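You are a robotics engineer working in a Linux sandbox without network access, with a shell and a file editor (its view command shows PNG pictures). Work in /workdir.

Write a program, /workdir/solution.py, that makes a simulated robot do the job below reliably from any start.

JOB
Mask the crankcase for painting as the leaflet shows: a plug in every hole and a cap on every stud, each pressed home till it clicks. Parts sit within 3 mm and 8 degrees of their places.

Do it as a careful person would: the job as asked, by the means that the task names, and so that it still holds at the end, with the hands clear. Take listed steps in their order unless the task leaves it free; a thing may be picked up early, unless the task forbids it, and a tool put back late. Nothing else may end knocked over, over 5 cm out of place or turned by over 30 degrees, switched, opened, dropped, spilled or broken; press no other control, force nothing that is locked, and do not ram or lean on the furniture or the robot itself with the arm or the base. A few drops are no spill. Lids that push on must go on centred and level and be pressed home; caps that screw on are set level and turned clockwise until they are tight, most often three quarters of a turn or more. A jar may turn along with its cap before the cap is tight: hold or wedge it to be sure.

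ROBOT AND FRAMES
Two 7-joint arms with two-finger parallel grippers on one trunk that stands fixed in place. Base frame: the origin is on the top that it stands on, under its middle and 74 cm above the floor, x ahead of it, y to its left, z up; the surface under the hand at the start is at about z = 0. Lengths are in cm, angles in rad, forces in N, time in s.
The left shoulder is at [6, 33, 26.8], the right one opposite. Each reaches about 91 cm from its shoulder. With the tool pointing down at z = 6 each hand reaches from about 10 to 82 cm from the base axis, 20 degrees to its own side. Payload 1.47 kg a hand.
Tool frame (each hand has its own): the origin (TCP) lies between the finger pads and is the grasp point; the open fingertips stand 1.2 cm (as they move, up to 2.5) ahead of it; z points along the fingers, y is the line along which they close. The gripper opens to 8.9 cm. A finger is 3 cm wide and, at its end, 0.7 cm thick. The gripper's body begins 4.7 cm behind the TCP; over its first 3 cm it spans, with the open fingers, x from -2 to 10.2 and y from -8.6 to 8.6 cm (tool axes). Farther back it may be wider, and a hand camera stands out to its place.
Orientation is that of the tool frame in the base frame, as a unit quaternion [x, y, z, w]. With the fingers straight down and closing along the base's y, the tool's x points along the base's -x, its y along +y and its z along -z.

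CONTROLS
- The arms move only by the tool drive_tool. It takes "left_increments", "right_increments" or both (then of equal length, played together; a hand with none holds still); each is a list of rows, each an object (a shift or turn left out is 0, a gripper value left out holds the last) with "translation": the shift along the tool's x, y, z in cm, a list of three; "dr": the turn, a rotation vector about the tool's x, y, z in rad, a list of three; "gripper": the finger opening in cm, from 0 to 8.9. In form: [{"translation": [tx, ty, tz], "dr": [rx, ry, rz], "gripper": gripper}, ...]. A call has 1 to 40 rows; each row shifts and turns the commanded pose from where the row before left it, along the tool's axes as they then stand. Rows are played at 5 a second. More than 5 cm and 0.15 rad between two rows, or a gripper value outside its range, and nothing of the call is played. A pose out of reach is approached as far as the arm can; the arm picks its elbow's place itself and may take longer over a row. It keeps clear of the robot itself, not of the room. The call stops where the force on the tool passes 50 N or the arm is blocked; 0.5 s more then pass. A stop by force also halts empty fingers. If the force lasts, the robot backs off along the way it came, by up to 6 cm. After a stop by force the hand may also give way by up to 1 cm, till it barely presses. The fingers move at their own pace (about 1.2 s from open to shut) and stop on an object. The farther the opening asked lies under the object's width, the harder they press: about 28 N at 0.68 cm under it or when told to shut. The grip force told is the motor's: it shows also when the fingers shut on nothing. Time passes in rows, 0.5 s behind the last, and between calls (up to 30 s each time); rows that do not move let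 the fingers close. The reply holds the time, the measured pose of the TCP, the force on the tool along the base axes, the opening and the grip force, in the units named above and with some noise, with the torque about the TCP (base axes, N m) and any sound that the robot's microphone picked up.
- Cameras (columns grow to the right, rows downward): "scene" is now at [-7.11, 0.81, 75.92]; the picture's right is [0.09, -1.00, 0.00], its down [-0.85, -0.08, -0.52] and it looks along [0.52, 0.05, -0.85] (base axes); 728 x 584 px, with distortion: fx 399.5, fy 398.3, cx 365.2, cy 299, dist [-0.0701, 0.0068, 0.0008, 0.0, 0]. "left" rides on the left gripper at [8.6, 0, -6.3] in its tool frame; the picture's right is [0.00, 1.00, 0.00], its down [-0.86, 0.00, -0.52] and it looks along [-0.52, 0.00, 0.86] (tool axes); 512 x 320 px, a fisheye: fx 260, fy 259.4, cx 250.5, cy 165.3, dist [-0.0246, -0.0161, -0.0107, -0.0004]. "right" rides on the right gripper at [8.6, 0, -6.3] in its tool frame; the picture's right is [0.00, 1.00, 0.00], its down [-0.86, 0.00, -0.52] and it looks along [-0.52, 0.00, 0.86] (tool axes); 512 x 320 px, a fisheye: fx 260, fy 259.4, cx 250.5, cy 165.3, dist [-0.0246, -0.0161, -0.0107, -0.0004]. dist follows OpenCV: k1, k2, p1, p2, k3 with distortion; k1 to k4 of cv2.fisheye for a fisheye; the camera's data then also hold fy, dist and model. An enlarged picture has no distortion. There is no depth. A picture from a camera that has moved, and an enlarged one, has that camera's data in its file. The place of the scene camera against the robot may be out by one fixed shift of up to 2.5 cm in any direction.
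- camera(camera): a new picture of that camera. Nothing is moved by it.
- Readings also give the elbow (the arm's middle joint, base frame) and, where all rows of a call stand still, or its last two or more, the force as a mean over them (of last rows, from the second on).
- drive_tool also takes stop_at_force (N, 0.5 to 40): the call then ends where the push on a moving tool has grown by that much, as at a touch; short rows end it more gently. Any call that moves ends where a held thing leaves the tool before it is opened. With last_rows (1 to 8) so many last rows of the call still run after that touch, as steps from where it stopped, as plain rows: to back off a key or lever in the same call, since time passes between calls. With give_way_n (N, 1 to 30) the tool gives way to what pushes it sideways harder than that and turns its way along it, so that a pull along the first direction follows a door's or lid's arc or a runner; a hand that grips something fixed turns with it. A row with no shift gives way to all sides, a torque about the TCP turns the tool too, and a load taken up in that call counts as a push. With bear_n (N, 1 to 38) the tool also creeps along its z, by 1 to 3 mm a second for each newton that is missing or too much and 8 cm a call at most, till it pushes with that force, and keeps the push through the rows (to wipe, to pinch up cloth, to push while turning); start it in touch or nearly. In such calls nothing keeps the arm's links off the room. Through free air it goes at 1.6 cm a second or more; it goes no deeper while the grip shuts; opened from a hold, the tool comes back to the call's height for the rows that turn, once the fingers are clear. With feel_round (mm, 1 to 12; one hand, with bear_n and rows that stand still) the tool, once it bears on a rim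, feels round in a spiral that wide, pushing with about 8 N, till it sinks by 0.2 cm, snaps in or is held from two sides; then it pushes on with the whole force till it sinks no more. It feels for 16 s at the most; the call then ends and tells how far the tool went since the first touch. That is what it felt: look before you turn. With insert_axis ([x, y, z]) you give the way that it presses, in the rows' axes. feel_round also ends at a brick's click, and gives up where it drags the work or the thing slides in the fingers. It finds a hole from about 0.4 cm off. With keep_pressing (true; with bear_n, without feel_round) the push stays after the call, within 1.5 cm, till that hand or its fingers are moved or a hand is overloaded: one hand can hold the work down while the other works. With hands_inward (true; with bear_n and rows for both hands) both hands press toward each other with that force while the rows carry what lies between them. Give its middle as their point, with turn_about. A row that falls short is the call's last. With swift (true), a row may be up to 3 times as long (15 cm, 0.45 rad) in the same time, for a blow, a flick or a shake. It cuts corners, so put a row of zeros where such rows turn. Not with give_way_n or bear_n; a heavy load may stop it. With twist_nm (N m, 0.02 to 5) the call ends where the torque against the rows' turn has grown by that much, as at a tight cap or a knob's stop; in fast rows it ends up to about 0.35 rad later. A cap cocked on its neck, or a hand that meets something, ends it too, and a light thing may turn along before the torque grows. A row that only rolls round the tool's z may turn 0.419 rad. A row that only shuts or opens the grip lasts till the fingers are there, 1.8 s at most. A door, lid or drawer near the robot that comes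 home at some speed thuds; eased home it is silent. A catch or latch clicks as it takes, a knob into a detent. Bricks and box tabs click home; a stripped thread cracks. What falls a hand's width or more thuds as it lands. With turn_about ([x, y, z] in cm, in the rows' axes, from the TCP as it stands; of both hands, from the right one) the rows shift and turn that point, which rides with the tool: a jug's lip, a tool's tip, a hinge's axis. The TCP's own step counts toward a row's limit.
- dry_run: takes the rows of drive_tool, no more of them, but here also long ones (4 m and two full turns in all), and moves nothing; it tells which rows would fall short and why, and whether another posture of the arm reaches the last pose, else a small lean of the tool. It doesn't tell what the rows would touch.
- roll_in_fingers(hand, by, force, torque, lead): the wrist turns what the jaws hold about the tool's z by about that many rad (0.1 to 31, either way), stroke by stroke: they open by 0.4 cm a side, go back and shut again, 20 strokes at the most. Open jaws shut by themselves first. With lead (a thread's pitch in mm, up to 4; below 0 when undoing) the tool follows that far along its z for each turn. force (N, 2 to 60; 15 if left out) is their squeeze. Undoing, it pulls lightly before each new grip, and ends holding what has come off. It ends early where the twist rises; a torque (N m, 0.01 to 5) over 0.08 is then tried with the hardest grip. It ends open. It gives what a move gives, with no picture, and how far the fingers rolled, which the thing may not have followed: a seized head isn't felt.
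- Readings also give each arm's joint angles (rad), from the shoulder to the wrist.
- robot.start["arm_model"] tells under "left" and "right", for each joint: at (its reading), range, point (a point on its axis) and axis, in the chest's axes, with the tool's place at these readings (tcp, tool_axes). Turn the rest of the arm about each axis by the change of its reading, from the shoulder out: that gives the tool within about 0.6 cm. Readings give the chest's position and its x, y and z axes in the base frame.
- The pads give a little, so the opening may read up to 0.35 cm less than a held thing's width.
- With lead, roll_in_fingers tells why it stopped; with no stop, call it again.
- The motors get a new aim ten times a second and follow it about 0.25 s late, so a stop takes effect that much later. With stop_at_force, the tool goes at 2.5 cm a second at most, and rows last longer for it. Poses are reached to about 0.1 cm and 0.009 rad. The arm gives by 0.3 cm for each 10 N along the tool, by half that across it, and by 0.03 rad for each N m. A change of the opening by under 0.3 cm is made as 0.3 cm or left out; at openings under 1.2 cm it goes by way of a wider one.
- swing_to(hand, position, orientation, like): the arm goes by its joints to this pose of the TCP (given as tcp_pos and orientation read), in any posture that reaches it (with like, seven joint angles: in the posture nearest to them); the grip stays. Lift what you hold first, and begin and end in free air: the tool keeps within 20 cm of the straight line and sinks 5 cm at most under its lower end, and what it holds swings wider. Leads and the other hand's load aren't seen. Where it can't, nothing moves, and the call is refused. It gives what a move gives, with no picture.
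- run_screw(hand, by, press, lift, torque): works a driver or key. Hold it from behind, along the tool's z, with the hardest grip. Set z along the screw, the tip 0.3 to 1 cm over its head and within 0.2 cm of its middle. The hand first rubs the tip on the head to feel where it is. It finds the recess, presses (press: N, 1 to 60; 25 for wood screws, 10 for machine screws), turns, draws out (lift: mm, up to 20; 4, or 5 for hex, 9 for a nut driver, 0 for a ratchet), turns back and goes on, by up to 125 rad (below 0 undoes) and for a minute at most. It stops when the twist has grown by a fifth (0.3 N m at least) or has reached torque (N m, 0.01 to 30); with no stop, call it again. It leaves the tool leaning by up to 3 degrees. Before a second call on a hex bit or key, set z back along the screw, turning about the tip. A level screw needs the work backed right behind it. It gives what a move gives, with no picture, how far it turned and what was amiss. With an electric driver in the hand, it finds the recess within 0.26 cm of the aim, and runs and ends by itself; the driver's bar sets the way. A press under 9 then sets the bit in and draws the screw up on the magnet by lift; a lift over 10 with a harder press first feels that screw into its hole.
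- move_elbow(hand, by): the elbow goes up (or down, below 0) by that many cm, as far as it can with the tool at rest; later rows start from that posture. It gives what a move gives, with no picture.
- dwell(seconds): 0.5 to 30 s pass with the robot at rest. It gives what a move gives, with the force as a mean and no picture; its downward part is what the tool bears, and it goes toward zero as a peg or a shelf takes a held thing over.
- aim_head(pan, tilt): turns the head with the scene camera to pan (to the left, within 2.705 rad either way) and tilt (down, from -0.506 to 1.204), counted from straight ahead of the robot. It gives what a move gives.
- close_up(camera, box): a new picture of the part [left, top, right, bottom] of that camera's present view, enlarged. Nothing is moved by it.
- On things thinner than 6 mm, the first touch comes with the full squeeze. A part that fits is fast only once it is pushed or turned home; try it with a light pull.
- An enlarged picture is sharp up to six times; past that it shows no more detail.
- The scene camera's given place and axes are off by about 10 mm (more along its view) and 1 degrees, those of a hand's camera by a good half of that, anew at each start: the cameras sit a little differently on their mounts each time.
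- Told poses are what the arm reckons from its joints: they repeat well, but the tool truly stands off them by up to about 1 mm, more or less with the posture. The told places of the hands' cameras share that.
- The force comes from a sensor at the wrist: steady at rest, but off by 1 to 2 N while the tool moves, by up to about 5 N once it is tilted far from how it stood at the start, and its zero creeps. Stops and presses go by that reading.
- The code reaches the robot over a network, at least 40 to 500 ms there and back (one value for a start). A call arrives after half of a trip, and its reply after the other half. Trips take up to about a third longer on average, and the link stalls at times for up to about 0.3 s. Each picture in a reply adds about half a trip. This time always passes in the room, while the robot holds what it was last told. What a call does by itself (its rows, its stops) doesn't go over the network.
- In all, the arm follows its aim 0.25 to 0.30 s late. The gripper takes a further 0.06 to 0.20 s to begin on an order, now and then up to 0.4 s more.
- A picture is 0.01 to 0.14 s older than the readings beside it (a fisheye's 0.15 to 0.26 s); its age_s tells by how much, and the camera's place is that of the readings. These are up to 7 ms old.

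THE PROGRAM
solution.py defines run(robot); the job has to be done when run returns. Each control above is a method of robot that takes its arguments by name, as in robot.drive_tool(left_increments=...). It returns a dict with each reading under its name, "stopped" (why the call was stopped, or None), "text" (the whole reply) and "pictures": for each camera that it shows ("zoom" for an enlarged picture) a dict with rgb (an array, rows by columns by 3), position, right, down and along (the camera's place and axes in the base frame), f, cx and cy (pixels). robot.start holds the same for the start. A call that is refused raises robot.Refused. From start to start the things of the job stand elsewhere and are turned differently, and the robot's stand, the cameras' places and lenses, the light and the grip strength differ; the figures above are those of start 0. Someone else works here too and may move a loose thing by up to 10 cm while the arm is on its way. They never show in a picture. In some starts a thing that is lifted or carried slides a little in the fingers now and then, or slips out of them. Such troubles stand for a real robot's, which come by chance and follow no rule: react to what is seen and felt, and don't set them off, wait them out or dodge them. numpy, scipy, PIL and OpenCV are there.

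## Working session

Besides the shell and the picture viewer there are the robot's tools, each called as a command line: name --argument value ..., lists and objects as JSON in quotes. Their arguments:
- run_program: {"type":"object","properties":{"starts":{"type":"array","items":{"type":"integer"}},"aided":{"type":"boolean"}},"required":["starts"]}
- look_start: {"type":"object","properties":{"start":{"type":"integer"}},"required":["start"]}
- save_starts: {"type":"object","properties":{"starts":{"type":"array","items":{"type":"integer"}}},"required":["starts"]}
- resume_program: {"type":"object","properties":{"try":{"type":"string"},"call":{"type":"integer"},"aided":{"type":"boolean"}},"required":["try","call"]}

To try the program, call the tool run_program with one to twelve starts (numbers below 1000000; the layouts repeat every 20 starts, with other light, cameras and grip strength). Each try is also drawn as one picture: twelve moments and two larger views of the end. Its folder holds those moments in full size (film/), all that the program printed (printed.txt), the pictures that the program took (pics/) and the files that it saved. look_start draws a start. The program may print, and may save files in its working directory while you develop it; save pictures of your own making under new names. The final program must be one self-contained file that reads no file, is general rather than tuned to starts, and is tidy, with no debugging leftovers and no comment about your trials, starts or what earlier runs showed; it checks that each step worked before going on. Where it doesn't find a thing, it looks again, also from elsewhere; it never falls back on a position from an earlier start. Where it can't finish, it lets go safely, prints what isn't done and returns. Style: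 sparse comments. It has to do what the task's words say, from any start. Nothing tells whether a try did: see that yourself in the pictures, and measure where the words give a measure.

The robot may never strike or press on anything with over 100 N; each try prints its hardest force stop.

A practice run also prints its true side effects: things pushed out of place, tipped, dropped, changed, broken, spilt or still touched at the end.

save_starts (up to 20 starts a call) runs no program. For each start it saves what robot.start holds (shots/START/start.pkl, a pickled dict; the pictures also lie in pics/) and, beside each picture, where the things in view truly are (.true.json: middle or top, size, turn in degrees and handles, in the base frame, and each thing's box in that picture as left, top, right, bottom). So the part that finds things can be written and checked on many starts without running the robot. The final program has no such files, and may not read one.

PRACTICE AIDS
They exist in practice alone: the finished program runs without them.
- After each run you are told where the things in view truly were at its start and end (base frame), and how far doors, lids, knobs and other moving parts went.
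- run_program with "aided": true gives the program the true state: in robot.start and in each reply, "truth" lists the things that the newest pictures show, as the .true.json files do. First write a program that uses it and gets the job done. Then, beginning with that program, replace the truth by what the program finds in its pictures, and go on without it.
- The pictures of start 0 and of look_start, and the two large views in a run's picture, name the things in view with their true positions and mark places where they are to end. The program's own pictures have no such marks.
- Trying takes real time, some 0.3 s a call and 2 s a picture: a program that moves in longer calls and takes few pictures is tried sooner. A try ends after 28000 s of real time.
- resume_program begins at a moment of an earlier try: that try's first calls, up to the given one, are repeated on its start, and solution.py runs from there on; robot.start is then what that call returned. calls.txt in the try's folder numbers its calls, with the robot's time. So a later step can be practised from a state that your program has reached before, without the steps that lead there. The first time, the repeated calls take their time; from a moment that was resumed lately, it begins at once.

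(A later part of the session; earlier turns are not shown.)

```bash
cd /workdir/src; cat a_geom.py b_arm.py c_motion.py d_things.py
```

```text
"""Masks a crankcase: plugs in its holes and caps on its studs, in the leaflet's order."""
from contextlib import suppress
from functools import cache

import cv2
import numpy as np
from scipy.ndimage import gaussian_filter, map_coordinates
from scipy.optimize import least_squares
from scipy.spatial.transform import Rotation

# Lengths are in cm, poses are 4x4 matrices in the base frame.
X, Y, Z = np.eye(3)
BOARD_TOP = 1.2
BOSS_TOP = 4.8


class Trouble(Exception):
    """A step did not work; the job may go on with another try."""


def unit(v):
    v = np.asarray(v, float)
    return v / np.maximum(np.linalg.norm(v, axis=-1, keepdims=True), 1e-9)


def pose(position=(0, 0, 0), turn=(0, 0, 0)):
    T = np.eye(4)
    T[:3, :3] = Rotation.from_rotvec(turn).as_matrix()
    T[:3, 3] = position
    return T


def frame(position, z, x):
    z = unit(z)
    y = unit(np.cross(z, x))
    T = np.eye(4)
    T[:3] = np.column_stack([np.cross(y, z), y, z, position])
    return T


def apply(T, points):
    return points @ np.swapaxes(T[..., :3, :3], -1, -2) + (T[:3, 3] if T.ndim == 2 else T[..., None, :3, 3])


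def inverse(T):
    return np.linalg.inv(T)


def raised(T, height):
    return pose(Z * height) @ T


def rotvec(T):
    return Rotation.from_matrix(T[..., :3, :3]).as_rotvec()


def angle_between(a, b):
    return np.arccos(np.clip((unit(a) * unit(b)).sum(-1), -1, 1))


def heading(angle):
    return np.array([np.cos(angle), np.sin(angle), 0.0])


def grid(*axes):
    return np.stack(np.meshgrid(*axes, indexing='ij'), -1).reshape(-1, len(axes))


def beyond(a, b):
    """Distance from a region, given the signed distances from two bounds that cross."""
    return np.hypot(np.maximum(a, 0), np.maximum(b, 0)) + np.minimum(np.maximum(a, b), 0)


class Solid:
    """A prism from z0 to z1 in the frame T; plan gives the signed distance from its cross-section."""

    def __init__(self, T, plan, z0, z1):
        self.T, self.plan, self.z0, self.z1 = T, plan, z0, z1

    def distance(self, points):
        x, y, z = np.moveaxis((points - self.T[:3, 3]) @ self.T[:3, :3], -1, 0)
        return beyond(self.plan(x, y), np.maximum(self.z0 - z, z - self.z1))


def box(T, low, high):
    return Solid(T, lambda x, y: beyond(np.maximum(low[0] - x, x - high[0]), np.maximum(low[1] - y, y - high[1])),
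                 low[2], high[2])


def cylinder(T, radius, z0, z1, bore=-1e3):
    return Solid(T, lambda x, y: np.maximum(np.hypot(x, y) - radius, bore - np.hypot(x, y)), z0, z1)


def clearance(solids, centres, radii, limit=3.0):
    """The least gap between the solids and each set of balls; centres is (sets, balls, 3)."""
    if not len(centres):
        return np.zeros(0)
    middles = (centres.max(0) + centres.min(0)) / 2
    reach = np.linalg.norm(centres.max(0) - middles, axis=1) + radii + limit
    gaps = np.full(len(centres), limit)
    for solid in solids:
        near = solid.distance(middles) < reach
        if near.any():
            gaps = np.minimum(gaps, (solid.distance(centres[:, near]) - radii[near]).min(1))
    return gaps


# The right arm as balls (link, x, y, z, radius) about its shoulder, all joints at zero; the left is its mirror image.
ARM_BALLS = np.array([
    (0, 0, 0, -22, 7), (0, 0, 0, -14, 6), (1, 0, 0, -7, 5.5), (1, 0, 0, 0, 5.8), (2, 0, 7.5, 0, 5.7),
    (2, 0, 7.5, 6, 5.5), (2, 0, 7.5, 11.5, 5.7), (2, 0, 0, 11.5, 5.5), (2, 0, 0, 17, 5.2), (3, 0, 1, 23, 5),
    (3, 2.5, 2.5, 27, 5), (3, 5.25, 2.5, 29.3, 5.5), (3, 5.25, -2.5, 29.3, 5.2), (4, 5.25, -6.7, 29.3, 5.7),
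    (4, 1.5, -6.5, 34, 5.4), (4, -2.5, -6.5, 39, 5.4), (4, -2.5, 0.5, 38.5, 5.4), (4, -2.5, 0, 44, 5.2),
    (4, -2.5, -3.5, 45, 5), (5, -2.5, 0, 50, 5), (5, -2.5, -4.5, 54.5, 3.8), (5, -2.5, -6.5, 59, 3.6),
    (5, -2.5, -5, 63.55, 4.8), (6, -2.5, 1.5, 63.55, 5.2), (6, -10.1, 0.5, 63, 5.4), (6, -10.1, 0, 69.5, 4.6)])
# The gripper's body, camera and fittings as balls (x, y, z, radius) in the tool frame.
BODY_BALLS = np.array(
    [(x, y, -5.8, 1.25) for x in (-1.3, 1.3) for y in (-4.1, -1.4, 1.4, 4.1)]
    + [(0, y, z, r) for y in (-2.2, 2.2) for z, r in ((-8.3, 3.4), (-12.3, 3.9))]
    + [(9, 0, -8.2, 2.6), (6, 0, -10.5, 1.3), (-4.2, 0, -9.6, 2), (-4.2, 0, -11.2, 2), (0, -5.5, -16.5, 1.5)])
PAD = 1.5


def fingertip(width):
    return np.sqrt(30.25 - (width / 2 - 0.9) ** 2) - 2.99


def hand_balls(width, fine=False):
    """The hand at this opening as (x, y, z, radius); fine gives the fingers as points of their surface."""
    tip, y = fingertip(width), width / 2
    corner = np.array([0, np.interp(width, (0, 3.2, 8.9), (4.7, 6, 8)),
                       np.interp(width, (0, 3.2, 8.9), (-4, -4.8, -7)), 1.25])
    joint = np.array([0, y + 1.1, tip - 4.6, 1.15])
    side = [joint + (corner - joint) * s for s in (0, 0.33, 0.67, 1)] + [(corner + (0, 4, -9, 1.25)) / 2]
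    if fine:
        xs = np.linspace(-1.55, 1.55, 9)
        side += [*grid(xs, (y, y + 0.35, y + 0.7), [tip], [0]),
                 *grid(xs[::2], (y, y + 0.7), tip - np.array([0.4, 0.8, 1.3, 1.9, 2.6, 3.4, 4.2]), [0]),
                 *grid((-0.85, 0, 0.85), [y + 1.35], tip - np.array([0.9, 1.6, 2.4, 3.2]), [0])]
    else:
        side += [*grid((-0.8, 0.8), [y + 0.5], tip - np.array([0.7, 2, 3.3]), [1.1])]
    return np.vstack([side, np.array(side) * (1, -1, 1, 1), BODY_BALLS])


class Arm:
    """Kinematics and body of one arm; joint angles come as rows, many postures at once."""

    def __init__(self, start, side):
        model, axes = start['arm_model'][side], np.array(start['chest axes'])
        self.side, self.sign = side, 1 if side == 'right' else -1
        self.at, self.limits = np.array(model['at']), np.array(model['range']) + (0.12, -0.12)
        self.points = np.array(model['point']) @ axes + start['chest position']
        self.axes = unit(np.array(model['axis']) @ axes)
        tool_axes = np.array(model['tool_axes']) @ axes
        self.tool_at = frame(np.array(model['tcp']) @ axes + start['chest position'], tool_axes[2], tool_axes[0])
        self.twists = np.zeros((7, 4, 4))
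        self.twists[:, :3, :3] = np.cross(np.eye(3), self.axes[:, None])
        self.twists[:, :3, 3] = np.cross(self.points, self.axes)
        self.link = ARM_BALLS[:, 0].astype(int)
        upright = np.c_[ARM_BALLS[:, 1:4] * (1, self.sign, 1) + self.points[0], np.ones(len(self.link))]
        self.centres = inverse(self.links(np.zeros((1, 7)))[0, self.link]) @ upright[..., None]

    def links(self, q):
        angle = (q - self.at)[..., None, None]
        steps = np.eye(4) + np.sin(angle) * self.twists + (1 - np.cos(angle)) * (self.twists @ self.twists)
        chain = [np.broadcast_to(np.eye(4), (len(q), 4, 4))]
        for i in range(7):
            chain.append(chain[-1] @ steps[:, i])
        return np.stack(chain, 1)

    def tool(self, q):
        return self.links(q)[:, 7] @ self.tool_at

    def balls(self, q, hand):
        links = self.links(q)
        arm = (links[:, self.link] @ self.centres)[..., :3, 0]
        centres = np.concatenate([arm, apply(links[:, 7] @ self.tool_at, hand[:, :3])], 1)
        return centres, np.r_[ARM_BALLS[:, 4], hand[:, 3]]

    def solve(self, targets, q, steps=25):
        """Postures for the targets from the guesses q, the third joint kept; also which of them are valid."""
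        q = np.array(q, float)
        for _ in range(steps):
            links = self.links(q)
            tools = links[:, 7] @ self.tool_at
            error = np.c_[(targets[:, :3, 3] - tools[:, :3, 3]) / 30, rotvec(targets @ inverse(tools))]
            if np.abs(error).max() < 1e-5:
                break
            axes = (links[:, :7, :3, :3] @ self.axes[..., None])[..., 0]
            pivots = (links[:, :7, :3, :3] @ self.points[..., None])[..., 0] + links[:, :7, :3, 3]
            J = np.concatenate([np.cross(axes, tools[:, None, :3, 3] - pivots) / 30, axes], 2)
            J[:, 2] = 0
            change = (J @ np.linalg.solve(J.transpose(0, 2, 1) @ J + 1e-3 * np.eye(6), error[..., None]))[..., 0]
            q += change * np.minimum(1, 0.6 / np.maximum(np.abs(change).max(1, keepdims=True), 1e-9))
        q = (q + np.pi) % (2 * np.pi) - np.pi
        inside = ((q > self.limits[:, 0]) & (q < self.limits[:, 1])).all(1)
        return q, inside & (np.abs(error).max(1) < 1e-3) & (q[:, 3] > 0.6) & (q[:, 3] < 2.95) & (q[:, 5] > 0.2)

    def postures(self, targets):
        """Valid postures for the targets, with the index of the target of each."""
        rows = grid(np.arange(len(targets)), (-1.2, -0.7, -0.25, 0.25, 0.7), (-1.6, 0, 1.6))
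        index = rows[:, 0].astype(int)
        away = targets[index, :3, 3] - 20 * targets[index, :3, 2] - self.points[0]
        q = np.tile([0, -0.1, 0, 1.8, 0, 1.2, 0], (len(rows), 1))
        q[:, 0] = self.sign * np.arctan2(away[:, 1], away[:, 0]) - rows[:, 1]
        q[:, 2], q[:, 4] = rows[:, 1], rows[:, 2]
        q, valid = self.solve(targets[index], q)
        _, first = np.unique(np.c_[index, q.round(1)][valid], axis=0, return_index=True)
        return q[valid][first], index[valid][first]


class Hand(Arm):
    """One arm with its planning and its moves."""

    def __init__(self, job, side):
        super().__init__(job.robot.start, side)
        self.job, self.robot = job, job.robot
        self.rng = np.random.default_rng(1)
        self.aim = self.pose
        self.held, self.load = None, np.zeros((0, 4))
        self.lens = self.robot.camera(camera=side)['pictures'][side]
        self.seat = inverse(self.pose) @ frame(self.lens['position'], self.lens['along'], self.lens['right'])
        self.mount, self.case = np.eye(4), None

    def reading(self, name):
        return np.array(self.job.state[f'{self.side}_{name}'])

    @property
    def q(self):
        return self.reading('joint angles')

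    @property
    def force(self):
        return self.reading('ft_force')

    @property
    def width(self):
        return float(np.clip(self.reading('grip_width'), 0, 8.9))

    @property
    def pose(self):
        return pose(self.reading('tcp_pos'), Rotation.from_quat(self.reading('orientation')).as_rotvec())

    def hold(self, part):
        """Notes the part in the fingers, with its pose in the tool frame, or None."""
        self.held = part
        self.load = np.array([(*part.middle, np.hypot(part.kind.radius, 1))] if part else np.zeros((0, 4)))

    def shape(self):
        return np.vstack([hand_balls(self.width), self.load])

    def room(self, q, hand=None, solids=None):
        """The least gap of each posture to the room, the other arm and itself."""
        centres, radii = self.balls(q, self.shape() if hand is None else hand)
        link = np.r_[self.link, np.full(len(radii) - len(self.link), 7)]
        other = self.job.other(self)
        others, other_radii = other.balls(other.q[None], other.shape())
        solids = self.job.solids() if solids is None else solids
        gaps = [clearance(solids, centres[:, link > 1], radii[link > 1])]
        for a, b, rb in ((link > 1, others, other_radii + 2), (link > 4, centres[:, link < 3], radii[link < 3]),
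                         (link == 7, centres[:, link == 4], radii[link == 4])):
            squares = ((centres[:, a] ** 2).sum(2)[:, :, None] + (b ** 2).sum(2)[:, None]
                       - 2 * centres[:, a] @ b.transpose(0, 2, 1))
            gaps.append((np.sqrt(np.maximum(squares, 0)) - radii[a, None] - rb).min((1, 2)))
        return np.minimum.reduce(gaps)

    def strain(self, q, travel=0.12):
        """How awkward each posture is."""
        edge = np.minimum(q - self.limits[:, 0], self.limits[:, 1] - q).min(1)
        return (3 * np.maximum(0.35 - edge, 0) + 4 * np.maximum(0.5 - q[:, 5], 0) + 0.3 * np.abs(q[:, 2])
                + 2 * np.maximum(1 - q[:, 3], 0) + 0.15 * np.abs(q[:, 4]) + travel * np.abs(q - self.q).sum(1))

    def route(self, goal, direct=True):
        """Postures that lead to the goal through free air, or None."""
        start, solids = self.q, self.job.solids()
        ends = self.room(np.array([start, goal]), solids=solids)

        def advance(a, b):
            """The posture up to which the way from a to b is free."""
            q = np.linspace(a, b, int(np.abs(a - b).max() / 0.04) + 3)
            need = np.minimum.reduce([np.full(len(q), 2.0), ends[0] - 0.15 + 4 * np.abs(q - start).max(1),
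                                      ends[1] - 0.15 + 4 * np.abs(q - goal).max(1)])
            for first in range(0, len(q), 20):
                blocked = np.flatnonzero(self.room(q[first:first + 20], solids=solids) < need[first:first + 20])
                if len(blocked):
                    return q[max(first + blocked[0] - 3, 0)]
            return b

        def nearest(tree, q):
            return min(tree, key=lambda path: np.abs(path[-1] - q).sum())

        if direct and advance(start, goal) is goal:
            return [goal]
        trees = [[[start]], [[goal]]]
        for n in range(500):
            near, far = trees[n % 2], trees[1 - n % 2]
            share = self.rng.uniform(0, 1, 7 if n % 4 > 1 else 1)
            via = np.clip(start + (goal - start) * share + self.rng.normal(0, 0.12 + n / 600, 7), *self.limits.T)
            via[5] = max(via[5], 0.4)
            path = nearest(near, via)
            via = advance(path[-1], via)
            if np.abs(via - path[-1]).max() < 0.1:
                continue
            near.append(path + [via])
            back = nearest(far, via)
            if advance(back[-1], via) is via:
                whole = (near[-1] + back[::-1])[::-1 if n % 2 else 1]
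                short = [0] if direct else [0, 1]
                while short[-1] < len(whole) - 1:
                    short.append(next(i for i in range(len(whole) - 1, short[-1], -1)
                                      if i == short[-1] + 1 or advance(whole[short[-1]], whole[i]) is whole[i]))
                return [whole[i] for i in short[1:]]
        return None

    def travel(self, goal, path=None):
        for attempt in range(5):
            path = path or self.route(goal, attempt < 2)
            if path is None:
                raise Trouble('no free way')
            if all(self.swing(q) for q in path):
                return
            path = None
        raise Trouble('the arm does not follow its way')

    def swing(self, goal):
        """Goes straight by the joints, in short stages; tells whether the arm kept to them."""
        start = self.q
        stages = int(np.ceil((np.abs(goal - start) / (0.6, 0.5, 0.6, 0.6, 0.9, 0.8, 1.6)).max() + 1e-6))
        for q in np.linspace(start, goal, stages + 1)[1:]:
            target = self.tool(q[None])[0]
            try:
                self.job.note(self.robot.swing_to(hand=self.side, position=target[:3, 3].tolist(), like=q.tolist(),
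                                                  orientation=Rotation.from_matrix(target[:3, :3]).as_quat().tolist()))
            except self.robot.Refused:
                return False
            self.aim = target
            if self.job.state['stopped']:
                self.aim = self.pose
                raise Trouble(self.job.state['stopped'])
            planned, real = self.balls(np.array([q, self.q]), self.load[:0])[0][:, self.link > 2]
            if np.abs(planned - real).max() > 3:
                return False
        return True

    def reach(self, targets, costs=0.0, margin=1.5):
        """Goes to the best of these poses; gives its index."""
        targets = np.array(targets)
        q, index = self.postures(targets)
        if len(q):
            gaps = self.room(q)
            cost = self.strain(q) + (np.zeros(len(targets)) + costs)[index] + 0.5 * (3 - gaps)
            for i in [i for i in np.argsort(cost) if gaps[i] > margin][:4]:
                path = self.route(q[i])
                if path:
                    self.travel(q[i], path)
                    return index[i]
        raise Trouble('out of reach')

    def drive(self, rows, **options):
        try:
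            self.job.note(self.robot.drive_tool(**{f'{self.side}_increments': rows}, **options))
        except self.robot.Refused as refusal:
            self.aim = self.pose
            raise Trouble(refusal) from None
        if self.job.state['stopped'] or 'bear_n' in options:
            self.aim = self.pose
        return self.job.state

    def line(self, target, step=1.5, slow=0.0, **options):
        """Moves the tool straight to the target, the last slow cm gently; gives why it stopped, if it did."""
        change = inverse(self.aim) @ target
        shift, turn = change[:3, 3], rotvec(change)
        length = np.linalg.norm(shift)
        share = max(1 - slow / max(length, 1e-6), 0) if slow else 1
        fast = int(np.ceil(share * max(length / step, np.linalg.norm(turn) / 0.1, 1e-6)))
        gentle = int(np.ceil((1 - share) * max(length, np.linalg.norm(turn) * 2) / 0.1))
        marks = np.r_[np.linspace(0, share, min(fast, 12) + 1), np.linspace(share, 1, min(gentle, 28) + 1)[1:]]
        rows = [{'translation': (shift @ pose(turn=turn * a)[:3, :3] * (b - a)).tolist(), 'dr': (turn * (b - a)).tolist()}
                for a, b in zip(marks, marks[1:])]
        self.aim = target.copy()
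        return self.drive(rows, **options)['stopped']

    def grip(self, opening):
        self.drive([{'gripper': float(np.clip(opening, 0, 8.9))}, {}])

    def look(self, point, size):
        """A view by the hand's camera of about that many cm round the point."""
        self.job.note(self.robot.dwell(seconds=0.5))
        return close_up(self.robot, self.side, self.lens, self.pose @ self.seat, self.mount, point, size)

    def sighting(self, point, distance, yaw, ahead=0.3, aside=0.0, lean=0.0):
        """The pose from which the camera sees the point at these angles from the tool's z."""
        T = frame(point, -Z, heading(yaw)) @ pose(turn=Y * lean)
        ray = unit([-np.tan(ahead), np.tan(aside), 1])
        return T @ pose(-distance * ray - self.seat[:3, 3])


class Kind:
    """A sort of part. Its frame has z from the top to the end that goes in; pieces are (z, radius) profiles."""

    def __init__(self, name, pieces, colour, seats, seat_height):
        self.name, self.pieces, self.colour = name, [np.array(p, float) for p in pieces], colour
        self.seats, self.seat_height = np.array(seats, float), seat_height
        self.length = pieces[-1][-1][0]
        self.radius = max(p[:, 1].max() for p in self.pieces)
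        self.grip_length, self.grip_radius = self.pieces[0].max(0)
        self.middle = Z * self.length / 2
        self.lying = np.pi / 2 + np.arctan((self.radius - self.grip_radius) / 1.5)
        # The tilts at which it may be set down, with their costs: a flanged plug settles on its foot, others on their side.
        self.rests = [(0, 0), (0.45, 0.8), (0.85, 2), (self.lying, 6)] if len(pieces) > 2 else [(self.lying, 0), (2.15, 3)]
        angles = np.linspace(0, 2 * np.pi, 48, endpoint=False)
        self.rings = [np.array([(r * np.cos(a), r * np.sin(a), z) for z, r in p for a in angles]) for p in pieces]
        self.surface = np.vstack(self.rings)[::3]

    def tinge(self, a, b):
        """Like the colour's test, but true also where glare pales it."""
        return self.colour(a, b) | self.colour(1.4 * a, 1.4 * b) | self.colour(1.9 * a, 1.9 * b)

    def solids(self, T):
        return [cylinder(T, p[:, 1].max(), p[0, 0], p[-1, 0]) for p in self.pieces]

    def resting(self, point, tilt, towards):
        """The pose with the middle over the point and the lowest edge at its height."""
        T = frame(point, -Z, towards) @ pose(turn=Y * tilt) @ pose(-self.middle)
        return raised(T, point[2] - apply(T, self.surface)[:, 2].min())


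def flanged(flange, foot):
    return [[(0, 0.65), (0.1, 0.75), (1.6, 0.75)], [(1.6, flange), (1.9, flange)],
            [(1.9, foot), (2.53, foot), (2.8, foot - 0.12)]]


# A colour is a test on log(red / green) and log(green / blue); seats are in the crankcase's frame, from its widest bore.
SMALL = Kind('small plug', [[(0, 0.6), (0.1, 0.7), (1.6, 0.7)], [(1.6, 0.39), (2.25, 0.39), (2.5, 0.28)]],
             lambda a, b: (a > 0.55) & (b < 0.5 * a),
             [(7.7, 0), (6.5, -12.2), (2.95, -17.99), (-2.95, -17.99), (-6.5, -12.2), (-7.7, 0), (-3.85, 6.67),
              (3.85, 6.67)], 6.4)
MEDIUM = Kind('medium plug', flanged(1.2, 0.85), lambda a, b: (a < -0.3) & (b > 0.1), [(2.6, -14), (-3.8, -8.6)], 6.7)
LARGE = Kind('large plug', flanged(1.7, 1.38), lambda a, b: (a + b < -0.42) & (b < -0.2), [(2.2, -8.6), (-2.2, -13.8)], 6.7)
WIDE = Kind('wide plug', flanged(2.3, 1.95), lambda a, b: (a > 0.42) & (b > 0.5) & (b > 0.6 * a) & (a + b > 1.15), [(0, 0)], 6.7)
CAP = Kind('stud cap', [[(0, 0.61), (0.15, 0.75), (2.45, 0.75), (2.5, 0.71)]],
           lambda a, b: (a > -0.1) & (a < 0.42) & (b > 0.62) & (b > 0.25 + 1.6 * a),
           [(3.65, 2.55), (3.65, -2.55), (-3.65, 2.55), (-3.65, -2.55)], 7.3)
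KINDS = (SMALL, MEDIUM, LARGE, WIDE, CAP)
# Each hole as (x, y, radius, outer radius of its boss).
HOLES = np.array([(*seat, *radii) for kind, radii in zip(KINDS, ((0.44, 0.93), (0.9, 1.35), (1.43, 1.86), (2, 2.46)))
                  for seat in kind.seats])
CASE_FLOOR = 3.7
RACK_TOP = 2.2
RACK_HOLES = grid((-6, -2, 2, 6), (-2, 2), [0.46], [1.0])
STUD_TOP = 6.8


def case_outline(x, y):
    return np.hypot(x, y - np.clip(y, -12.2, 0)) - np.interp(y, (-12.2, 0), (6.5, 7.7))


def case_solids(T):
    solids = [Solid(T, lambda x, y: case_outline(x, y) - 0.1, 0, CASE_FLOOR),
              Solid(T, lambda x, y: np.abs(case_outline(x, y) + 0.2) - 0.35, 0, BOSS_TOP - 0.35),
              box(T, (-7, -0.15, 0), (7, 0.15, CASE_FLOOR + 0.35)), box(T, (-0.15, -5.5, 0), (0.15, 7, CASE_FLOOR + 0.35))]
    solids += [cylinder(T @ pose((x, y, 0)), outer, 0, BOSS_TOP, inner) for x, y, inner, outer in HOLES]
    return solids + [cylinder(T @ pose((x, y, 0)), radius, 0, top)
                     for x, y in CAP.seats for radius, top in ((0.85, BOSS_TOP), (0.4, STUD_TOP))]


class Part:
    """A part as it was seen; error tells how well it fitted, and is None for a mere patch of its colour."""

    def __init__(self, kind, T, error=None):
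        self.kind, self.T, self.error = kind, T, error

    @property
    def middle(self):
        return apply(self.T, self.kind.middle)

    @property
    def tilt(self):
        return angle_between(self.T[:3, 2], -Z)

    @property
    def reversed(self):
        return self.T @ pose(2 * self.kind.middle, X * np.pi)

    def solids(self):
        if self.error is None:
            return [cylinder(pose(self.middle), self.kind.radius + 0.8, -5, 1.8)]
        return self.kind.solids(self.T)
```

```bash
cd /workdir/src; cat e_vision.py f_grasp.py g_station.py
```

```text
def sample(image, pixels):
    return map_coordinates(image, [pixels[..., 1], pixels[..., 0]], order=1, mode='nearest')


def nudged(T, change):
    return T @ pose(change[:3], change[3:])


class View:
    """An undistorted picture of a point; mount is the camera's true pose in its told one."""

    def __init__(self, picture, mount, point):
        self.rgb, self.point = picture['rgb'].astype(np.float32), point
        self.told = frame(picture['position'], picture['along'], picture['right'])
        self.T = self.told @ mount
        self.f, self.centre = picture['f'], np.array([picture['cx'], picture['cy']])
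        self.grey = cv2.GaussianBlur(self.rgb.mean(2), (0, 0), 0.8)
        logs = np.log(cv2.GaussianBlur(self.rgb, (0, 0), 0.9) + 4)
        self.ratios = logs[..., 0] - logs[..., 1], logs[..., 1] - logs[..., 2]
        self.fields = {}

    def project(self, points, T=None):
        T = self.T if T is None else T
        local = (points - T[:3, 3]) @ T[:3, :3]
        return local[..., :2] / np.maximum(local[..., 2:], 0.1) * self.f + self.centre

    def scale(self, point):
        """Pixels to the cm at that point."""
        return self.f / max((point - self.T[:3, 3]) @ self.T[:3, 2], 0.1)

    def shows(self, pixels, border=2):
        return ((pixels > border) & (pixels < np.array(self.grey.shape[::-1]) - 1 - border)).all(-1)

    def sees(self, points, screens):
        """Which of the points are in the picture and not behind one of these solids."""
        rays = points[:, None] + unit(self.T[:3, 3] - points)[:, None] * np.arange(0.2, 3.5, 0.2)[:, None]
        return self.shows(self.project(points)) & (clearance(screens, rays, np.zeros(rays.shape[1]), 0.1) > 0)

    def coloured(self, test):
        """Where the colour passes the test, allowing for red that the camera has clipped."""
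        a, b = self.ratios
        return (test(a, b) | (self.rgb[..., 0] > 244) & test(a + 0.15, b)).astype(np.uint8)

    def mask(self, kind):
        """Where the kind's colour is, with the paler pixels that no edge parts from it."""
        a, b = self.ratios
        sure = cv2.erode(self.coloured(kind.colour), np.ones((3, 3)), iterations=2)
        maybe = cv2.dilate(self.coloured(kind.tinge), np.ones((3, 3)))
        far = signed_distance(sure) > max(kind.radius + 0.5, 1.5 * kind.radius) * self.scale(self.point)
        marks = np.where(sure, 2, (maybe == 0) | far).astype(np.int32)
        hues = np.dstack([80 * a + 110, 80 * b + 110, 15 * np.log(self.grey + 4)]).clip(0, 255).astype(np.uint8)
        marks = cv2.watershed(cv2.copyMakeBorder(hues, 1, 1, 1, 1, cv2.BORDER_REPLICATE), np.pad(marks, 1))
        return (marks[1:-1, 1:-1] == 2).astype(np.uint8)

    def field(self, kind):
        """Each pixel's distance from the edge of the kind's colour, below zero inside."""
        if kind not in self.fields:
            mask = self.mask(kind)
            blobs = [c for c in cv2.findContours(mask, cv2.RETR_EXTERNAL, cv2.CHAIN_APPROX_NONE)[0] if len(c) > 12]
            mask = cv2.drawContours(mask * 0, blobs, -1, 1, cv2.FILLED)
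            field = signed_distance(mask)
            if blobs:
                # The true edge lies where the colour is half way between that inside and that outside.
                inner, outer = (cv2.GaussianBlur(self.rgb * zone[..., None], (0, 0), 2.5)
                                / (cv2.GaussianBlur(zone.astype(np.float32), (0, 0), 2.5)[..., None] + 1e-6)
                                for zone in ((field < -2.5) & (field > -5), (field > 1.5) & (field < 4)))
                share = ((self.rgb - outer) * (inner - outer)).sum(2) / (((inner - outer) ** 2).sum(2) + 1e-3)
                band = (field > -2.5) & (field < 1.5)
                field = signed_distance(cv2.medianBlur(np.where(band, share > 0.5, mask).astype(np.uint8), 3))
            self.fields[kind] = cv2.GaussianBlur(field, (0, 0), 0.8)
        return self.fields[kind]


def close_up(robot, name, lens, camera, mount, point, size):
    x, y, z = apply(inverse(camera @ mount), point)
    off = np.arctan2(np.hypot(x, y), z) if lens.get('model') == 'fisheye' else np.hypot(x, y) / max(z, 1)
    middle = unit([x, y]) * off * (1 + lens['dist'][0] * off ** 2) * lens['f'] + (lens['cx'], lens['cy'])
    whole = np.array(lens['rgb'].shape[1::-1])
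    half = np.clip(lens['f'] * size / 2 / np.linalg.norm([x, y, z]), 45, whole[1] / 2 - 1)
    middle = np.clip(middle, half, whole - half)
    corners = np.r_[middle - half, middle + half].round().astype(int).tolist()
    return View(robot.close_up(camera=name, box=corners)['pictures']['zoom'], mount, point)


def signed_distance(mask):
    inner, outer = (cv2.distanceTransform(m, cv2.DIST_L2, 5).clip(0, 500) for m in (mask, 1 - mask))
    return outer - inner + mask - 0.5


def mosaic(views, images, T, xs, ys):
    """The images, one for each view, drawn on the plane z = 0 of T, rows along its x; NaN where it isn't seen."""
    points = apply(T, grid(xs, ys, [0]))
    whole = np.full(len(points), np.nan, np.float32)
    for view, image in zip(views, images):
        pixels = view.project(points)
        shown = view.shows(pixels)
        whole[shown] = sample(image, pixels[shown])
    return whole.reshape(len(xs), len(ys))


def find_holes(views, holes, height, middle, half, step, yaws, hidden=None):
    """The pose, within half of the middle, at which a pattern of dark holes fits best, and how well."""
    count = int((np.hypot(holes[:, 0], holes[:, 1]) + holes[:, 3]).max() / step) + 1
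    span = np.arange(-count, count + 1) * step
    xs, ys = (np.arange(m - h + span[0], m + h + span[-1], step) for m, h in zip(middle, half))
    flat = mosaic(views, [v.rgb[..., 1] for v in views], pose(Z * height), xs, ys)
    if hidden:
        flat[hidden(xs, ys)] = np.nan
    flat = np.log(cv2.GaussianBlur(np.nan_to_num(flat, nan=views[0].grey.mean()), (0, 0), 1) + 30)
    best = None, -np.inf
    for yaw in yaws:
        pattern = np.zeros((len(span), len(span)), np.float32)
        for (x, y), (inner, outer) in zip(holes[:, :2] @ pose(turn=Z * yaw)[:2, :2].T, holes[:, 2:]):
            distance = np.hypot(span[:, None] - x, span - y)
            for zone, weight in ((distance < inner, -1), ((distance > inner) & (distance < outer), 1)):
                pattern[zone] = weight / zone.sum() / len(holes)
        score = cv2.matchTemplate(flat, pattern, cv2.TM_CCORR)
        i, j = np.unravel_index(score.argmax(), score.shape)
        if score[i, j] > best[1]:
            best = pose((xs[i + count], ys[j + count], 0), Z * yaw), score[i, j]
    return best


def hole_edges(view, camera, case, reach):
    """Points of the holes' edges in the case's frame, with the pixel found for each and the way across the edge."""
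    rows = grid(np.arange(len(HOLES)), np.linspace(0, 2 * np.pi, 28, endpoint=False))
    hole, outward = HOLES[rows[:, 0].astype(int)], np.c_[np.cos(rows[:, 1]), np.sin(rows[:, 1]), 0 * rows[:, 1]]
    points = np.c_[hole[:, :2], np.full(len(hole), BOSS_TOP - 0.03)] + hole[:, 2:3] * outward
    pixels = view.project(apply(case, points[:, None] + outward[:, None] * np.linspace(-reach, reach, 31)[:, None]), camera)
    slope = np.gradient(gaussian_filter(sample(view.grey, pixels), (0, 1)), axis=1)
    best = slope.argmax(1)
    found = pixels[np.arange(len(best)), best]
    along = view.project(apply(case, points + 0.05 * np.cross(Z, outward)), camera) - pixels[:, 15]
    good = (best > 0) & (best < 30) & view.shows(found, 6) & (slope.max(1) > 0.4 * np.median(slope.max(1)))
    return points[good], found[good], unit(along[good, ::-1] * (1, -1))


def fit_case(views, case, mount, case_play, mount_play, reaches=(0.3, 0.2, 0.12, 0.08)):
    """Fits the crankcase's pose and the camera's mount to the holes' edges; the plays tell how free each is."""
    play = np.r_[case_play, mount_play]
    x = np.zeros(12)
    for reach in reaches:
        edges = [hole_edges(v, v.told @ nudged(mount, x[6:] * play[6:]), nudged(case, x[:6] * play[:6]), reach)
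                 for v in views]

        def misses(x):
            C, M = nudged(case, x[:6] * play[:6]), nudged(mount, x[6:] * play[6:])
            return np.concatenate([((v.project(apply(C, points), v.told @ M) - found) * across).sum(1) / v.scale(C[:3, 3])
                                   for v, (points, found, across) in zip(views, edges)] + [x * 0.03]) / 0.03

        fit = least_squares(misses, x, loss='soft_l1', max_nfev=12)
        x = fit.x
    return nudged(case, x[:6] * play[:6]), nudged(mount, x[6:] * play[6:]), np.median(np.abs(fit.fun)) * 0.03


def calibrate(views, case):
    """The crankcase's pose and the camera's mount from views of many sides, and how well they fit."""
    seen = []
    for view in views:
        T, _, height = max(((*find_holes([view], HOLES, z, case[:2, 3], (4.5, 4.5), 0.15, [rotvec(case)[2]]), z)
                            for z in BOSS_TOP + np.arange(-2.4, 2.5, 0.4)), key=lambda hit: hit[1])
        seen.append(T[:3, 3] + Z * (height - BOSS_TOP))
    A = np.vstack([np.c_[X, Y, -v.told[:3, :3]] for v in views])
    x = least_squares(lambda x: A @ x - np.ravel(seen), np.r_[case[:2, 3], 0, 0, 0], loss='soft_l1', f_scale=0.1).x
    return fit_case(views, pose((*x[:2], 0), rotvec(case)), pose(x[2:]), (1, 1, 0, 0, 0, 0.05), [0.5] * 3 + [0.01] * 3)


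def follow_case(before, after, case):
    """The crankcase's pose in the later view, from how its picture has moved."""
    points = grid(np.arange(-8, 8, 0.15), np.arange(-19, 8, 0.15), [BOSS_TOP - 0.5])
    points = points[case_outline(points[:, 0], points[:, 1]) < 0]

    def shades(view, image, T, points):
        values = sample(image, view.project(apply(T, points)))
        return (values - values.mean(-1, keepdims=True)) / (values.std(-1, keepdims=True) + 1e-3)

    def moved(x):
        return case @ pose((x[0], x[1], 0), Z * x[2] / 10)

    x = np.zeros(3)
    for blur in (0.5, 0.2, 0.08):
        old, new = (gaussian_filter(v.grey, blur * v.scale(v.point)) for v in (before, after))
        wanted, few = shades(before, old, case, points), slice(0, None, 47)
        if blur == 0.5 and (shades(after, new, case, points) * wanted).mean() < 0.6:
            guesses = grid(*[np.arange(-11, 11.1, 0.5)] * 2, np.arange(-5, 5.1, 1))
            x = max(guesses, key=lambda x: shades(after, new, moved(x), points[few]) @ wanted[few])
        fit = least_squares(lambda x: shades(after, new, moved(x), points) - wanted, x, loss='cauchy', f_scale=0.1)
        x = fit.x
    return moved(x) if np.median(np.abs(fit.fun)) < 0.4 else case


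def shows_colour(view, part):
    return sample(view.coloured(part.kind.tinge), view.project(apply(part.T, 0.7 * part.kind.rings[0]))).mean() > 0.15


def outline(kind, T, view):
    """Points of the part, in its own frame, that lie on its silhouette."""
    hulls, points = [], []
    for ring in kind.rings:
        pixels = view.project(apply(T, ring)).astype(np.float32)
        order = cv2.convexHull(pixels, returnPoints=False)[:, 0]
        loop = np.r_[order, order[0]]
        length = np.r_[0, np.cumsum(np.linalg.norm(np.diff(pixels[loop], axis=0), axis=1))]
        at = np.arange(0, length[-1], 0.07 * view.scale(T[:3, 3]))
        hulls.append(pixels[order])
        points.append(np.stack([np.interp(at, length, c) for c in ring[loop].T], 1))
    return np.reshape([p for i, piece in enumerate(points) for p, pixel in zip(piece, view.project(apply(T, piece)))
                       if all(cv2.pointPolygonTest(hull, tuple(pixel), False) < 0 for hull in hulls[:i] + hulls[i + 1:])],
                      (-1, 3))


def fit_part(kind, T, views, play=np.ones(6), screens=(), rounds=(0.3, 0.1, 0.04, 0.03)):
    """Fits the part's silhouettes to its colour. Play: how far it may shift along, and turn about, the base's axes."""
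    pivot, x = pose(apply(T, kind.middle)), np.zeros(6)
    local = inverse(pivot) @ T

    def placed(x):
        return nudged(pivot, x * play) @ local

    def misses(x):
        T = placed(x)
        return np.concatenate([sample(v.field(kind), v.project(apply(T, p))) / v.scale(T[:3, 3])
                               for v, p in zip(views, outlines)])

    for tolerance in rounds:
        outlines = [outline(kind, placed(x), v) for v in views]
        outlines = [p[v.sees(apply(placed(x), p), screens)] for v, p in zip(views, outlines)]
        for _ in range(3):
            miss = misses(x)
            J = np.stack([(misses(x + 0.004 * e) - miss) / 0.004 for e in np.eye(6)], 1)
            weight = 1 / (1 + (miss / tolerance) ** 2)
            x -= np.linalg.solve(J.T * weight @ J + 0.01 * np.eye(6), J.T * weight @ miss + 0.01 * x).clip(-0.3, 0.3)
    miss = misses(x)
    return Part(kind, placed(x), np.abs(miss).clip(0, 0.12).mean() if len(miss) > 30 else 1)


def end_on(part, eyes):
    """From -1 where the eye looks at the part's top to 1 where it looks at the other end."""
    return unit(eyes - part.middle) @ part.T[:3, 2]


def right_way_round(cap, view):
    """The cap, turned end for end if the end in view is hollow where it should be closed, or the reverse."""
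    mouth = end_on(cap, view.T[:3, 3]) > 0
    circle = np.array([heading(a) for a in np.arange(24) * np.pi / 12])
    inner, rim = (np.median(sample(view.grey, view.project(apply(cap.T, r * circle + Z * CAP.length * mouth))))
                  for r in (0.2, 0.57))
    return cap if (inner < 0.82 * rim) == mouth else Part(CAP, cap.reversed, cap.error)


def best_pose(kind, point, views, gap):
    """The pose, of all ways to stand or lie near the point, that fits the views best."""
    axes = [Z, -Z] + [heading(a) * np.cos(rise) + Z * np.sin(rise)
                      for rise in (-0.7, 0, 0.7) for a in np.arange(0, 6.28, 0.785 if rise else 0.393)]
    guesses = []
    for axis in axes:
        T = frame(point - axis * (kind.length - kind.grip_length / 2 - 0.65), axis, (0.3, 0.7, 0.2))
        guesses.append(fit_part(kind, T, views, rounds=(0.3,)))
    fits = [fit_part(kind, g.T, views) for g in sorted(guesses, key=lambda g: g.error)[:4]]
    best = min(fits, key=lambda p: p.error)
    fits.append(fit_part(kind, best.reversed, views))
    return min(fits, key=lambda p: p.error + 0.02 * np.clip(abs(gap(p)) - 0.15, 0, 1))


def parts_near(views, point, reach, known, gap):
    """The parts that all the views show within reach of the point, but for the known ones."""
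    span = np.arange(-reach, reach, 0.2)
    cells = grid(point[0] + span, point[1] + span, np.arange(0.5, 7.5, 0.25))
    pixels = [v.project(cells) for v in views]
    seen = np.all([v.shows(p) for v, p in zip(views, pixels)], 0)
    cells, pixels = cells[seen], [p[seen] for p in pixels]
    parts = []
    for kind in KINDS if len(cells) else ():
        depth = np.array([-sample(v.field(kind), p) / v.scale(point) for v, p in zip(views, pixels)])
        inside = depth.min(0) > 0.3
        spots, depth = cells[inside], depth.min(0)[inside] + 0.3 * depth.mean(0)[inside]
        taken = [p for p in known if p.kind is kind]
        while len(spots):
            if not taken:
                seed = spots[depth > depth.max() - 0.05]
                seed = seed[np.linalg.norm(seed - spots[depth.argmax()], axis=1) < 1.3].mean(0)
                part = best_pose(kind, seed, views, gap)
                parts.append(part)
                depth[np.linalg.norm(spots - seed, axis=1) < 1.4] = 0
            else:
                part = taken.pop()
            covered = np.zeros(len(spots), bool)
            for view in views:
                hull = cv2.convexHull(view.project(apply(part.T, kind.surface)).astype(np.float32))
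                covered |= [cv2.pointPolygonTest(hull, tuple(p), False) > 0 for p in view.project(spots)]
            keep = ~covered & (depth > 0)
            spots, depth = spots[keep], depth[keep]
    return parts


def leaning(tools):
    """The cost of these poses of the tool for not pointing straight down."""
    tilt, askew = np.arccos(np.clip(-tools[:, 2, 2], -1, 1)), np.abs(tools[:, 2, 1])
    return np.where((tilt < 1.07) & (askew < 0.65), 0.8 * tilt ** 2 + 2.5 * askew, np.inf)


class Grasps:
    """Ways to hold a kind of part: its poses G in the tool frame, the widths held, the costs of poor holds and
    those of putting it down. Slack is how much farther the fingers may shut."""

    def __init__(self, G, width, cost, later, slack=0.5):
        keep = np.isfinite(cost + later)
        self.G, self.width, self.cost, self.later, self.slack = G[keep], width[keep], cost[keep], later[keep], slack


@cache
def true_grasps(kind):
    """The holds in which the part keeps its pose: those to seat it, and those to set it down."""
    angles = np.radians(np.r_[-180:-60:15, -60:60:7.5, 60:180:15])
    rows = []
    for number, piece in enumerate(kind.pieces if kind is not SMALL else kind.pieces[:1]):
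        (low, _), (high, radius) = piece.min(0), piece.max(0)
        tip = fingertip(2 * radius)
        axis = np.linspace(low + 0.1, high, 30)[:, None] * Z
        spots = (0.35, 0.75, 1.25)[:2 + (kind in (SMALL, CAP))] if number == 0 else [(low + high) / 2]
        holds = [pose((x, 0, tip - depth), Y * angle) @ pose(-Z * at)
                 for angle, x, depth, at in grid(angles, (-1.2, -0.9, -0.5, 0, 0.5, 0.9, 1.2), (0.25, 0.4, 0.55, 0.8), spots)]
        # A lying part is taken with a corner of the pads, which reaches below its axis.
        holds += [pose((-PAD, 0, tip), Y * angle) @ pose((depth, 0, -at))
                  for angle, depth, at in grid(np.radians([30, 37.5, 45, 52.5]), radius - np.array([0.16, 0.28]),
                                               np.arange(0.25, high - 0.5, 0.15)) if number == 0]
        for G in holds:
            line = apply(G, axis)
            inside = np.minimum(PAD - np.abs(line[:, 0]), tip - line[:, 2])
            contact = (inside > 0.05).mean() * (high - low - 0.1)
            cost = 1.5 * max(1.2 - contact, 0) + 4 * max(0.5 - inside.max(), 0) + 0.1 * abs(line[15, 0]) + 2 * (number > 0)
            rows.append((G, 2 * radius, cost, number == 0 and G[2, 2] > 0.6))
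    for turn, x, depth in grid((-np.pi / 2, np.pi / 2), (-1.2, -0.7, 0, 0.7, 1.2), (0.3, 0.5)):
        G = pose((x, 0, fingertip(kind.length) - depth), X * turn) @ pose(-kind.middle)
        rows.append((G, kind.length, 2.5 + 0.3 * abs(x) - depth, False))
    G, width, cost, seats = (np.array(column) for column in zip(*rows))

    # The fingers must miss the part's wider pieces, and the boss or the board that it is brought to.
    gap, boss, rest = np.zeros(len(G)), np.zeros(len(G)), np.full(len(G), np.inf)
    under = kind.seat_height - BOSS_TOP
    for w in np.unique(width):
        same, hand = width == w, hand_balls(w + 0.1, True)
        points = apply(inverse(G[same]), hand[:, :3])
        wider = [s for s, p in zip(kind.solids(np.eye(4)), kind.pieces) if p[:, 1].max() > w / 2 + 0.01]
        gap[same] = clearance(wider if w != kind.length else [], points, hand[:, 3])
        boss[same] = clearance([cylinder(np.eye(4), 1, under, 9), cylinder(np.eye(4), 50, under + 1.5, 9)], points, hand[:, 3])
        for tilt, extra in kind.rests:
            for roll in np.arange(4) * np.pi / 2:
                T = kind.resting(np.zeros(3), tilt, X) @ pose(turn=Z * roll)
                free = (apply(T, points)[..., 2] - hand[:, 3]).min(1) > 0.1
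                rest[same] = np.minimum(rest[same], np.where(free, extra + leaning(T @ inverse(G[same])), np.inf))
    cost = np.where(gap > 0.05, cost + 3 * np.maximum(0.25 - gap, 0), np.inf)
    return Grasps(G, width, cost, np.where(seats & (boss > 0.12), 0, np.inf)), Grasps(G, width, cost, rest)


@cache
def rough_grasps(kind):
    """Holds for tight places, which pinch the part at any slant; it may turn in them."""
    profile = np.vstack([(0, 0), *kind.pieces, (kind.length, 0)])
    profile = np.vstack([np.linspace(a, b, int(np.linalg.norm(b - a) / 0.1) + 2)[1:] for a, b in zip(profile, profile[1:])])
    skin = np.array([r * heading(a) + Z * z for z, r in profile for a in np.arange(32) * np.pi / 16])
    offsets = grid(np.arange(-1.8, 1.9, 0.3), np.arange(-0.3, 0.8, 0.15))
    rows = []
    for skew, angle in np.radians(grid(range(-90, 91, 15), range(0, 360, 15))):
        G = pose(turn=Y * angle) @ pose(turn=X * skew) @ pose(-kind.middle)
        x, y, z = apply(G, skin).T
        width = np.ceil(np.ptp(y) * 5 - 0.01) / 5
        inside = np.minimum(PAD - np.abs(x + offsets[:, :1]), offsets[:, 1:] - z)
        outer, inner = (np.where(inside > m, y, -9).max(1) - np.where(inside > m, y, 9).min(1) for m in (0, 0.2))
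        for (aside, depth), span, slope in zip(offsets, inner, outer - inner):
            if span > 1 and slope < 0.22 and (abs(skew) < 1.5 or angle == 0):
                cost = 6 * slope + 0.5 * (width - span) + abs(np.sin(2 * skew)) + 3 * max(0.4 - min(PAD - abs(aside), depth), 0)
                rows.append((pose((aside, -(y.min() + y.max()) / 2, fingertip(width) - depth)) @ G, width, cost, 0))
    return Grasps(*(np.array(column) for column in zip(*rows)), slack=9)


class Option:
    """A way for a hand to be at a part: the grasp, the tool's pose there and the posture above it."""

    def __init__(self, cost, grasp, G, width, opening, place, tool, q):
        self.cost, self.grasp, self.G, self.width, self.opening = cost, grasp, G, width, opening
        self.place, self.tool, self.q, self.least = place, tool, q, width


def backed_off(tools, distance):
    """The poses moved as nearly upwards as keeps the part between the fingers."""
    y = tools[..., :3, 1]
    moved = tools.copy()
    moved[..., :3, 3] += distance * unit(Z - y * y[..., 2:])
    return moved


def hand_gap(solids, tools, width):
    hand = hand_balls(width, True)
    return clearance(solids, apply(tools, hand[:, :3]), hand[:, 3], 0.6)


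def finger_room(solids, tools, width):
    """For each pose of the tool the opening to come with, and a cost for tightness; infinite where it won't go."""
    free = np.arange(len(tools))
    for way in (0, 0.6, 1.5):
        free = free[hand_gap(solids, backed_off(tools[free], way), width + 0.5 * (way > 0)) > 0.09]
    extras = np.array([1.2, 0.8, 0.5])
    spare = np.array([np.minimum(hand_gap(solids, raised(tools[free], 0.35), width + extra) - 0.35,
                                 4 * (hand_gap(solids, tools[free], width + extra) - 0.08)) for extra in extras])
    losses = np.full((len(extras), len(tools)), np.inf)
    losses[:, free] = np.where(spare > -0.28, 6 * np.maximum(-spare, 0) + np.array([[0], [0.3], [0.9]]), np.inf)
    return width + extras[losses.argmin(0)], losses.min(0)


def arm_room(hand, tools, travel):
    """The postures above these poses of the tool from which it can go down, each with its pose's index and a cost."""
    q, index = hand.postures(raised(backed_off(tools, 2), 2.5))
    if not len(q):
        return []
    low, valid = hand.solve(tools[index], q)
    gaps, change = np.minimum(hand.room(q, hand_balls(3)), hand.room(low, BODY_BALLS) + 0.5), np.abs(low - q).max(1)
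    costs = (hand.strain(q, travel) + hand.strain(low, travel)) / 2 + 0.6 * np.maximum(2.5 - gaps, 0) + change
    return [(q[i], index[i], costs[i]) for i in np.flatnonzero(valid & (gaps > 1.1) & (change < 0.7))]


def options(hand, G, widths, costs, places, place_costs, solids, travel=0.12, count=36):
    """Ways, the best first, to have a part at one of the places in one of the grasps G."""
    rolls = np.array([pose(turn=Z * a) for a in np.arange(24) * np.pi / 12])
    place, roll, grasp = grid(range(len(places)), range(len(rolls)), range(len(G))).T
    tools = (places[:, None, None] @ rolls[:, None] @ inverse(G)).reshape(-1, 4, 4)
    cost, width = costs[grasp] + place_costs[place] + leaning(tools), widths[grasp]
    for w in np.unique(widths):
        same = np.flatnonzero(np.isfinite(cost) & (width == w))
        corners = grid((-1.55, 1.55), (-w / 2 - 0.7, w / 2 + 0.7), [fingertip(w)])
        cost[same[clearance(solids, apply(tools[same], corners), np.zeros(4), 0.2) < 0.09]] = np.inf
    live = np.argsort(cost)[:np.isfinite(cost).sum()]

    # Poses at one place that are turned alike form a group; the arm is tried on the best of each.
    group, opening = np.zeros(len(tools), int), np.zeros(len(tools))
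    group[live] = np.unique(np.c_[place[live], (tools[live, :3, 1:3] * 20).round().reshape(-1, 6)], axis=0,
                            return_inverse=True)[1].ravel()
    waiting, found = [], []
    for chunks_left in range(40)[::-1]:
        chunk, live = live[:400], live[400:]
        for w in np.unique(width[chunk]):
            same = chunk[width[chunk] == w]
            opening[same], loss = finger_room(solids, tools[same], w)
            cost[same] += loss
        waiting += [i for i in chunk if np.isfinite(cost[i])]
        best = sorted({group[i]: i for i in sorted(waiting, key=lambda i: -cost[i])}.values(), key=lambda i: cost[i])
        while best and (len(best) >= count or not len(live) or not chunks_left):
            batch, best = best[:count], best[count:]
            for q, index, extra in arm_room(hand, tools[batch], travel):
                i = batch[index]
                found.append(Option(cost[i] + extra, grasp[i], G[grasp[i]], width[i], opening[i], place[i], tools[i], q))
            live, waiting = live[~np.isin(group[live], group[batch])], best
            if len(found) > 8:
                return sorted(found, key=lambda o: o.cost)
    return sorted(found, key=lambda o: o.cost)
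def find_board(views, case):
    """The wooden board under the crankcase: its pose, with x away from the robot, and its half sizes."""
    step = 0.15
    xs, ys = np.arange(6, case[0, 3] + 35, step), np.arange(-65, 55, step) + case[1, 3]
    warmth = mosaic(views, [v.ratios[0] + v.ratios[1] for v in views], pose(Z * BOARD_TOP), xs, ys)
    away = case_outline(*apply(inverse(case), grid(xs, ys, [0])).T[:2]).reshape(warmth.shape)
    wood, metal = np.nanmedian(warmth[(away > 3) & (away < 7)]), np.nanmedian(warmth[away < -1])
    mask = ((warmth > 0.55 * wood + 0.45 * metal) & (warmth < wood + 0.45) | (away < 3)).astype(np.uint8)
    mask = cv2.morphologyEx(mask, cv2.MORPH_OPEN, cv2.getStructuringElement(cv2.MORPH_ELLIPSE, (21, 21)))
    contour = max(cv2.findContours(mask, cv2.RETR_EXTERNAL, cv2.CHAIN_APPROX_NONE)[0], key=cv2.contourArea)[:, 0]
    edge = np.c_[xs[contour[:, 1]], ys[contour[:, 0]], np.zeros(len(contour))]
    yaw = (np.radians(cv2.minAreaRect(edge[:, :2].astype(np.float32))[2]) + np.pi / 4) % (np.pi / 2) - np.pi / 4
    local = apply(pose(turn=-Z * yaw), edge)[:, :2]
    low, high = (np.array([np.median(c[np.abs(c - end(c)) < 0.6]) for c in local.T]) for end in (np.min, np.max))
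    return pose(turn=Z * yaw) @ pose((*(low + high) / 2, 0)), (high - low + step) / 2


def find_rack(views, case, board, half):
    def over_case(x, y):
        return case_outline(*apply(inverse(case), grid(x, y, [0])).T[:2]).reshape(len(x), len(y)) < 2.5

    T, _ = find_holes(views, RACK_HOLES, RACK_TOP, board[:2, 3], half, 0.2, np.arange(0, np.pi, 0.06), over_case)
    return fit_rack(views, T)


def fit_rack(views, T):
    T, score = find_holes(views, RACK_HOLES, RACK_TOP, T[:2, 3], (1, 1), 0.06, rotvec(T)[2] + np.arange(-6, 7) * 0.007)
    return [box(T, (-8.25, -4.35, 0), (8.25, 4.35, RACK_TOP))] if score > 0.15 else []


def find_leaflet(views, board, half):
    """The leaflet, which leans back behind the board."""
    greys = [v.grey for v in views]
    xs, ys = half[0] + np.arange(0.5, 9, 0.1), np.arange(-half[1] - 8, half[1] + 8, 0.15)
    rise = np.gradient(gaussian_filter(np.nanmean(np.log(mosaic(views, greys, board, xs, ys) + 10), 1), 1.5))
    foot = xs[np.argmax(rise > 0.6 * rise.max())]
    T = board @ pose((foot - 0.7, 0, 0), Y * -np.pi / 3)
    flat = np.log(mosaic(views, greys, T, np.arange(1.4, 7.4, 0.2), ys) + 10)
    lines = np.nan_to_num(np.median(np.abs(np.gradient(flat, axis=1)), 0))
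    sides = ys[lines > 0.3 * lines.max()]
    face = np.array([(1.9, sides.min(), 0), (31, sides.min(), 0), (31, sides.max(), 0), (1.9, sides.max(), 0)])
    return box(T, (0.55, sides.min() - 0.3, -8), (31, sides.max() + 0.3, 0)), apply(T, face)
```

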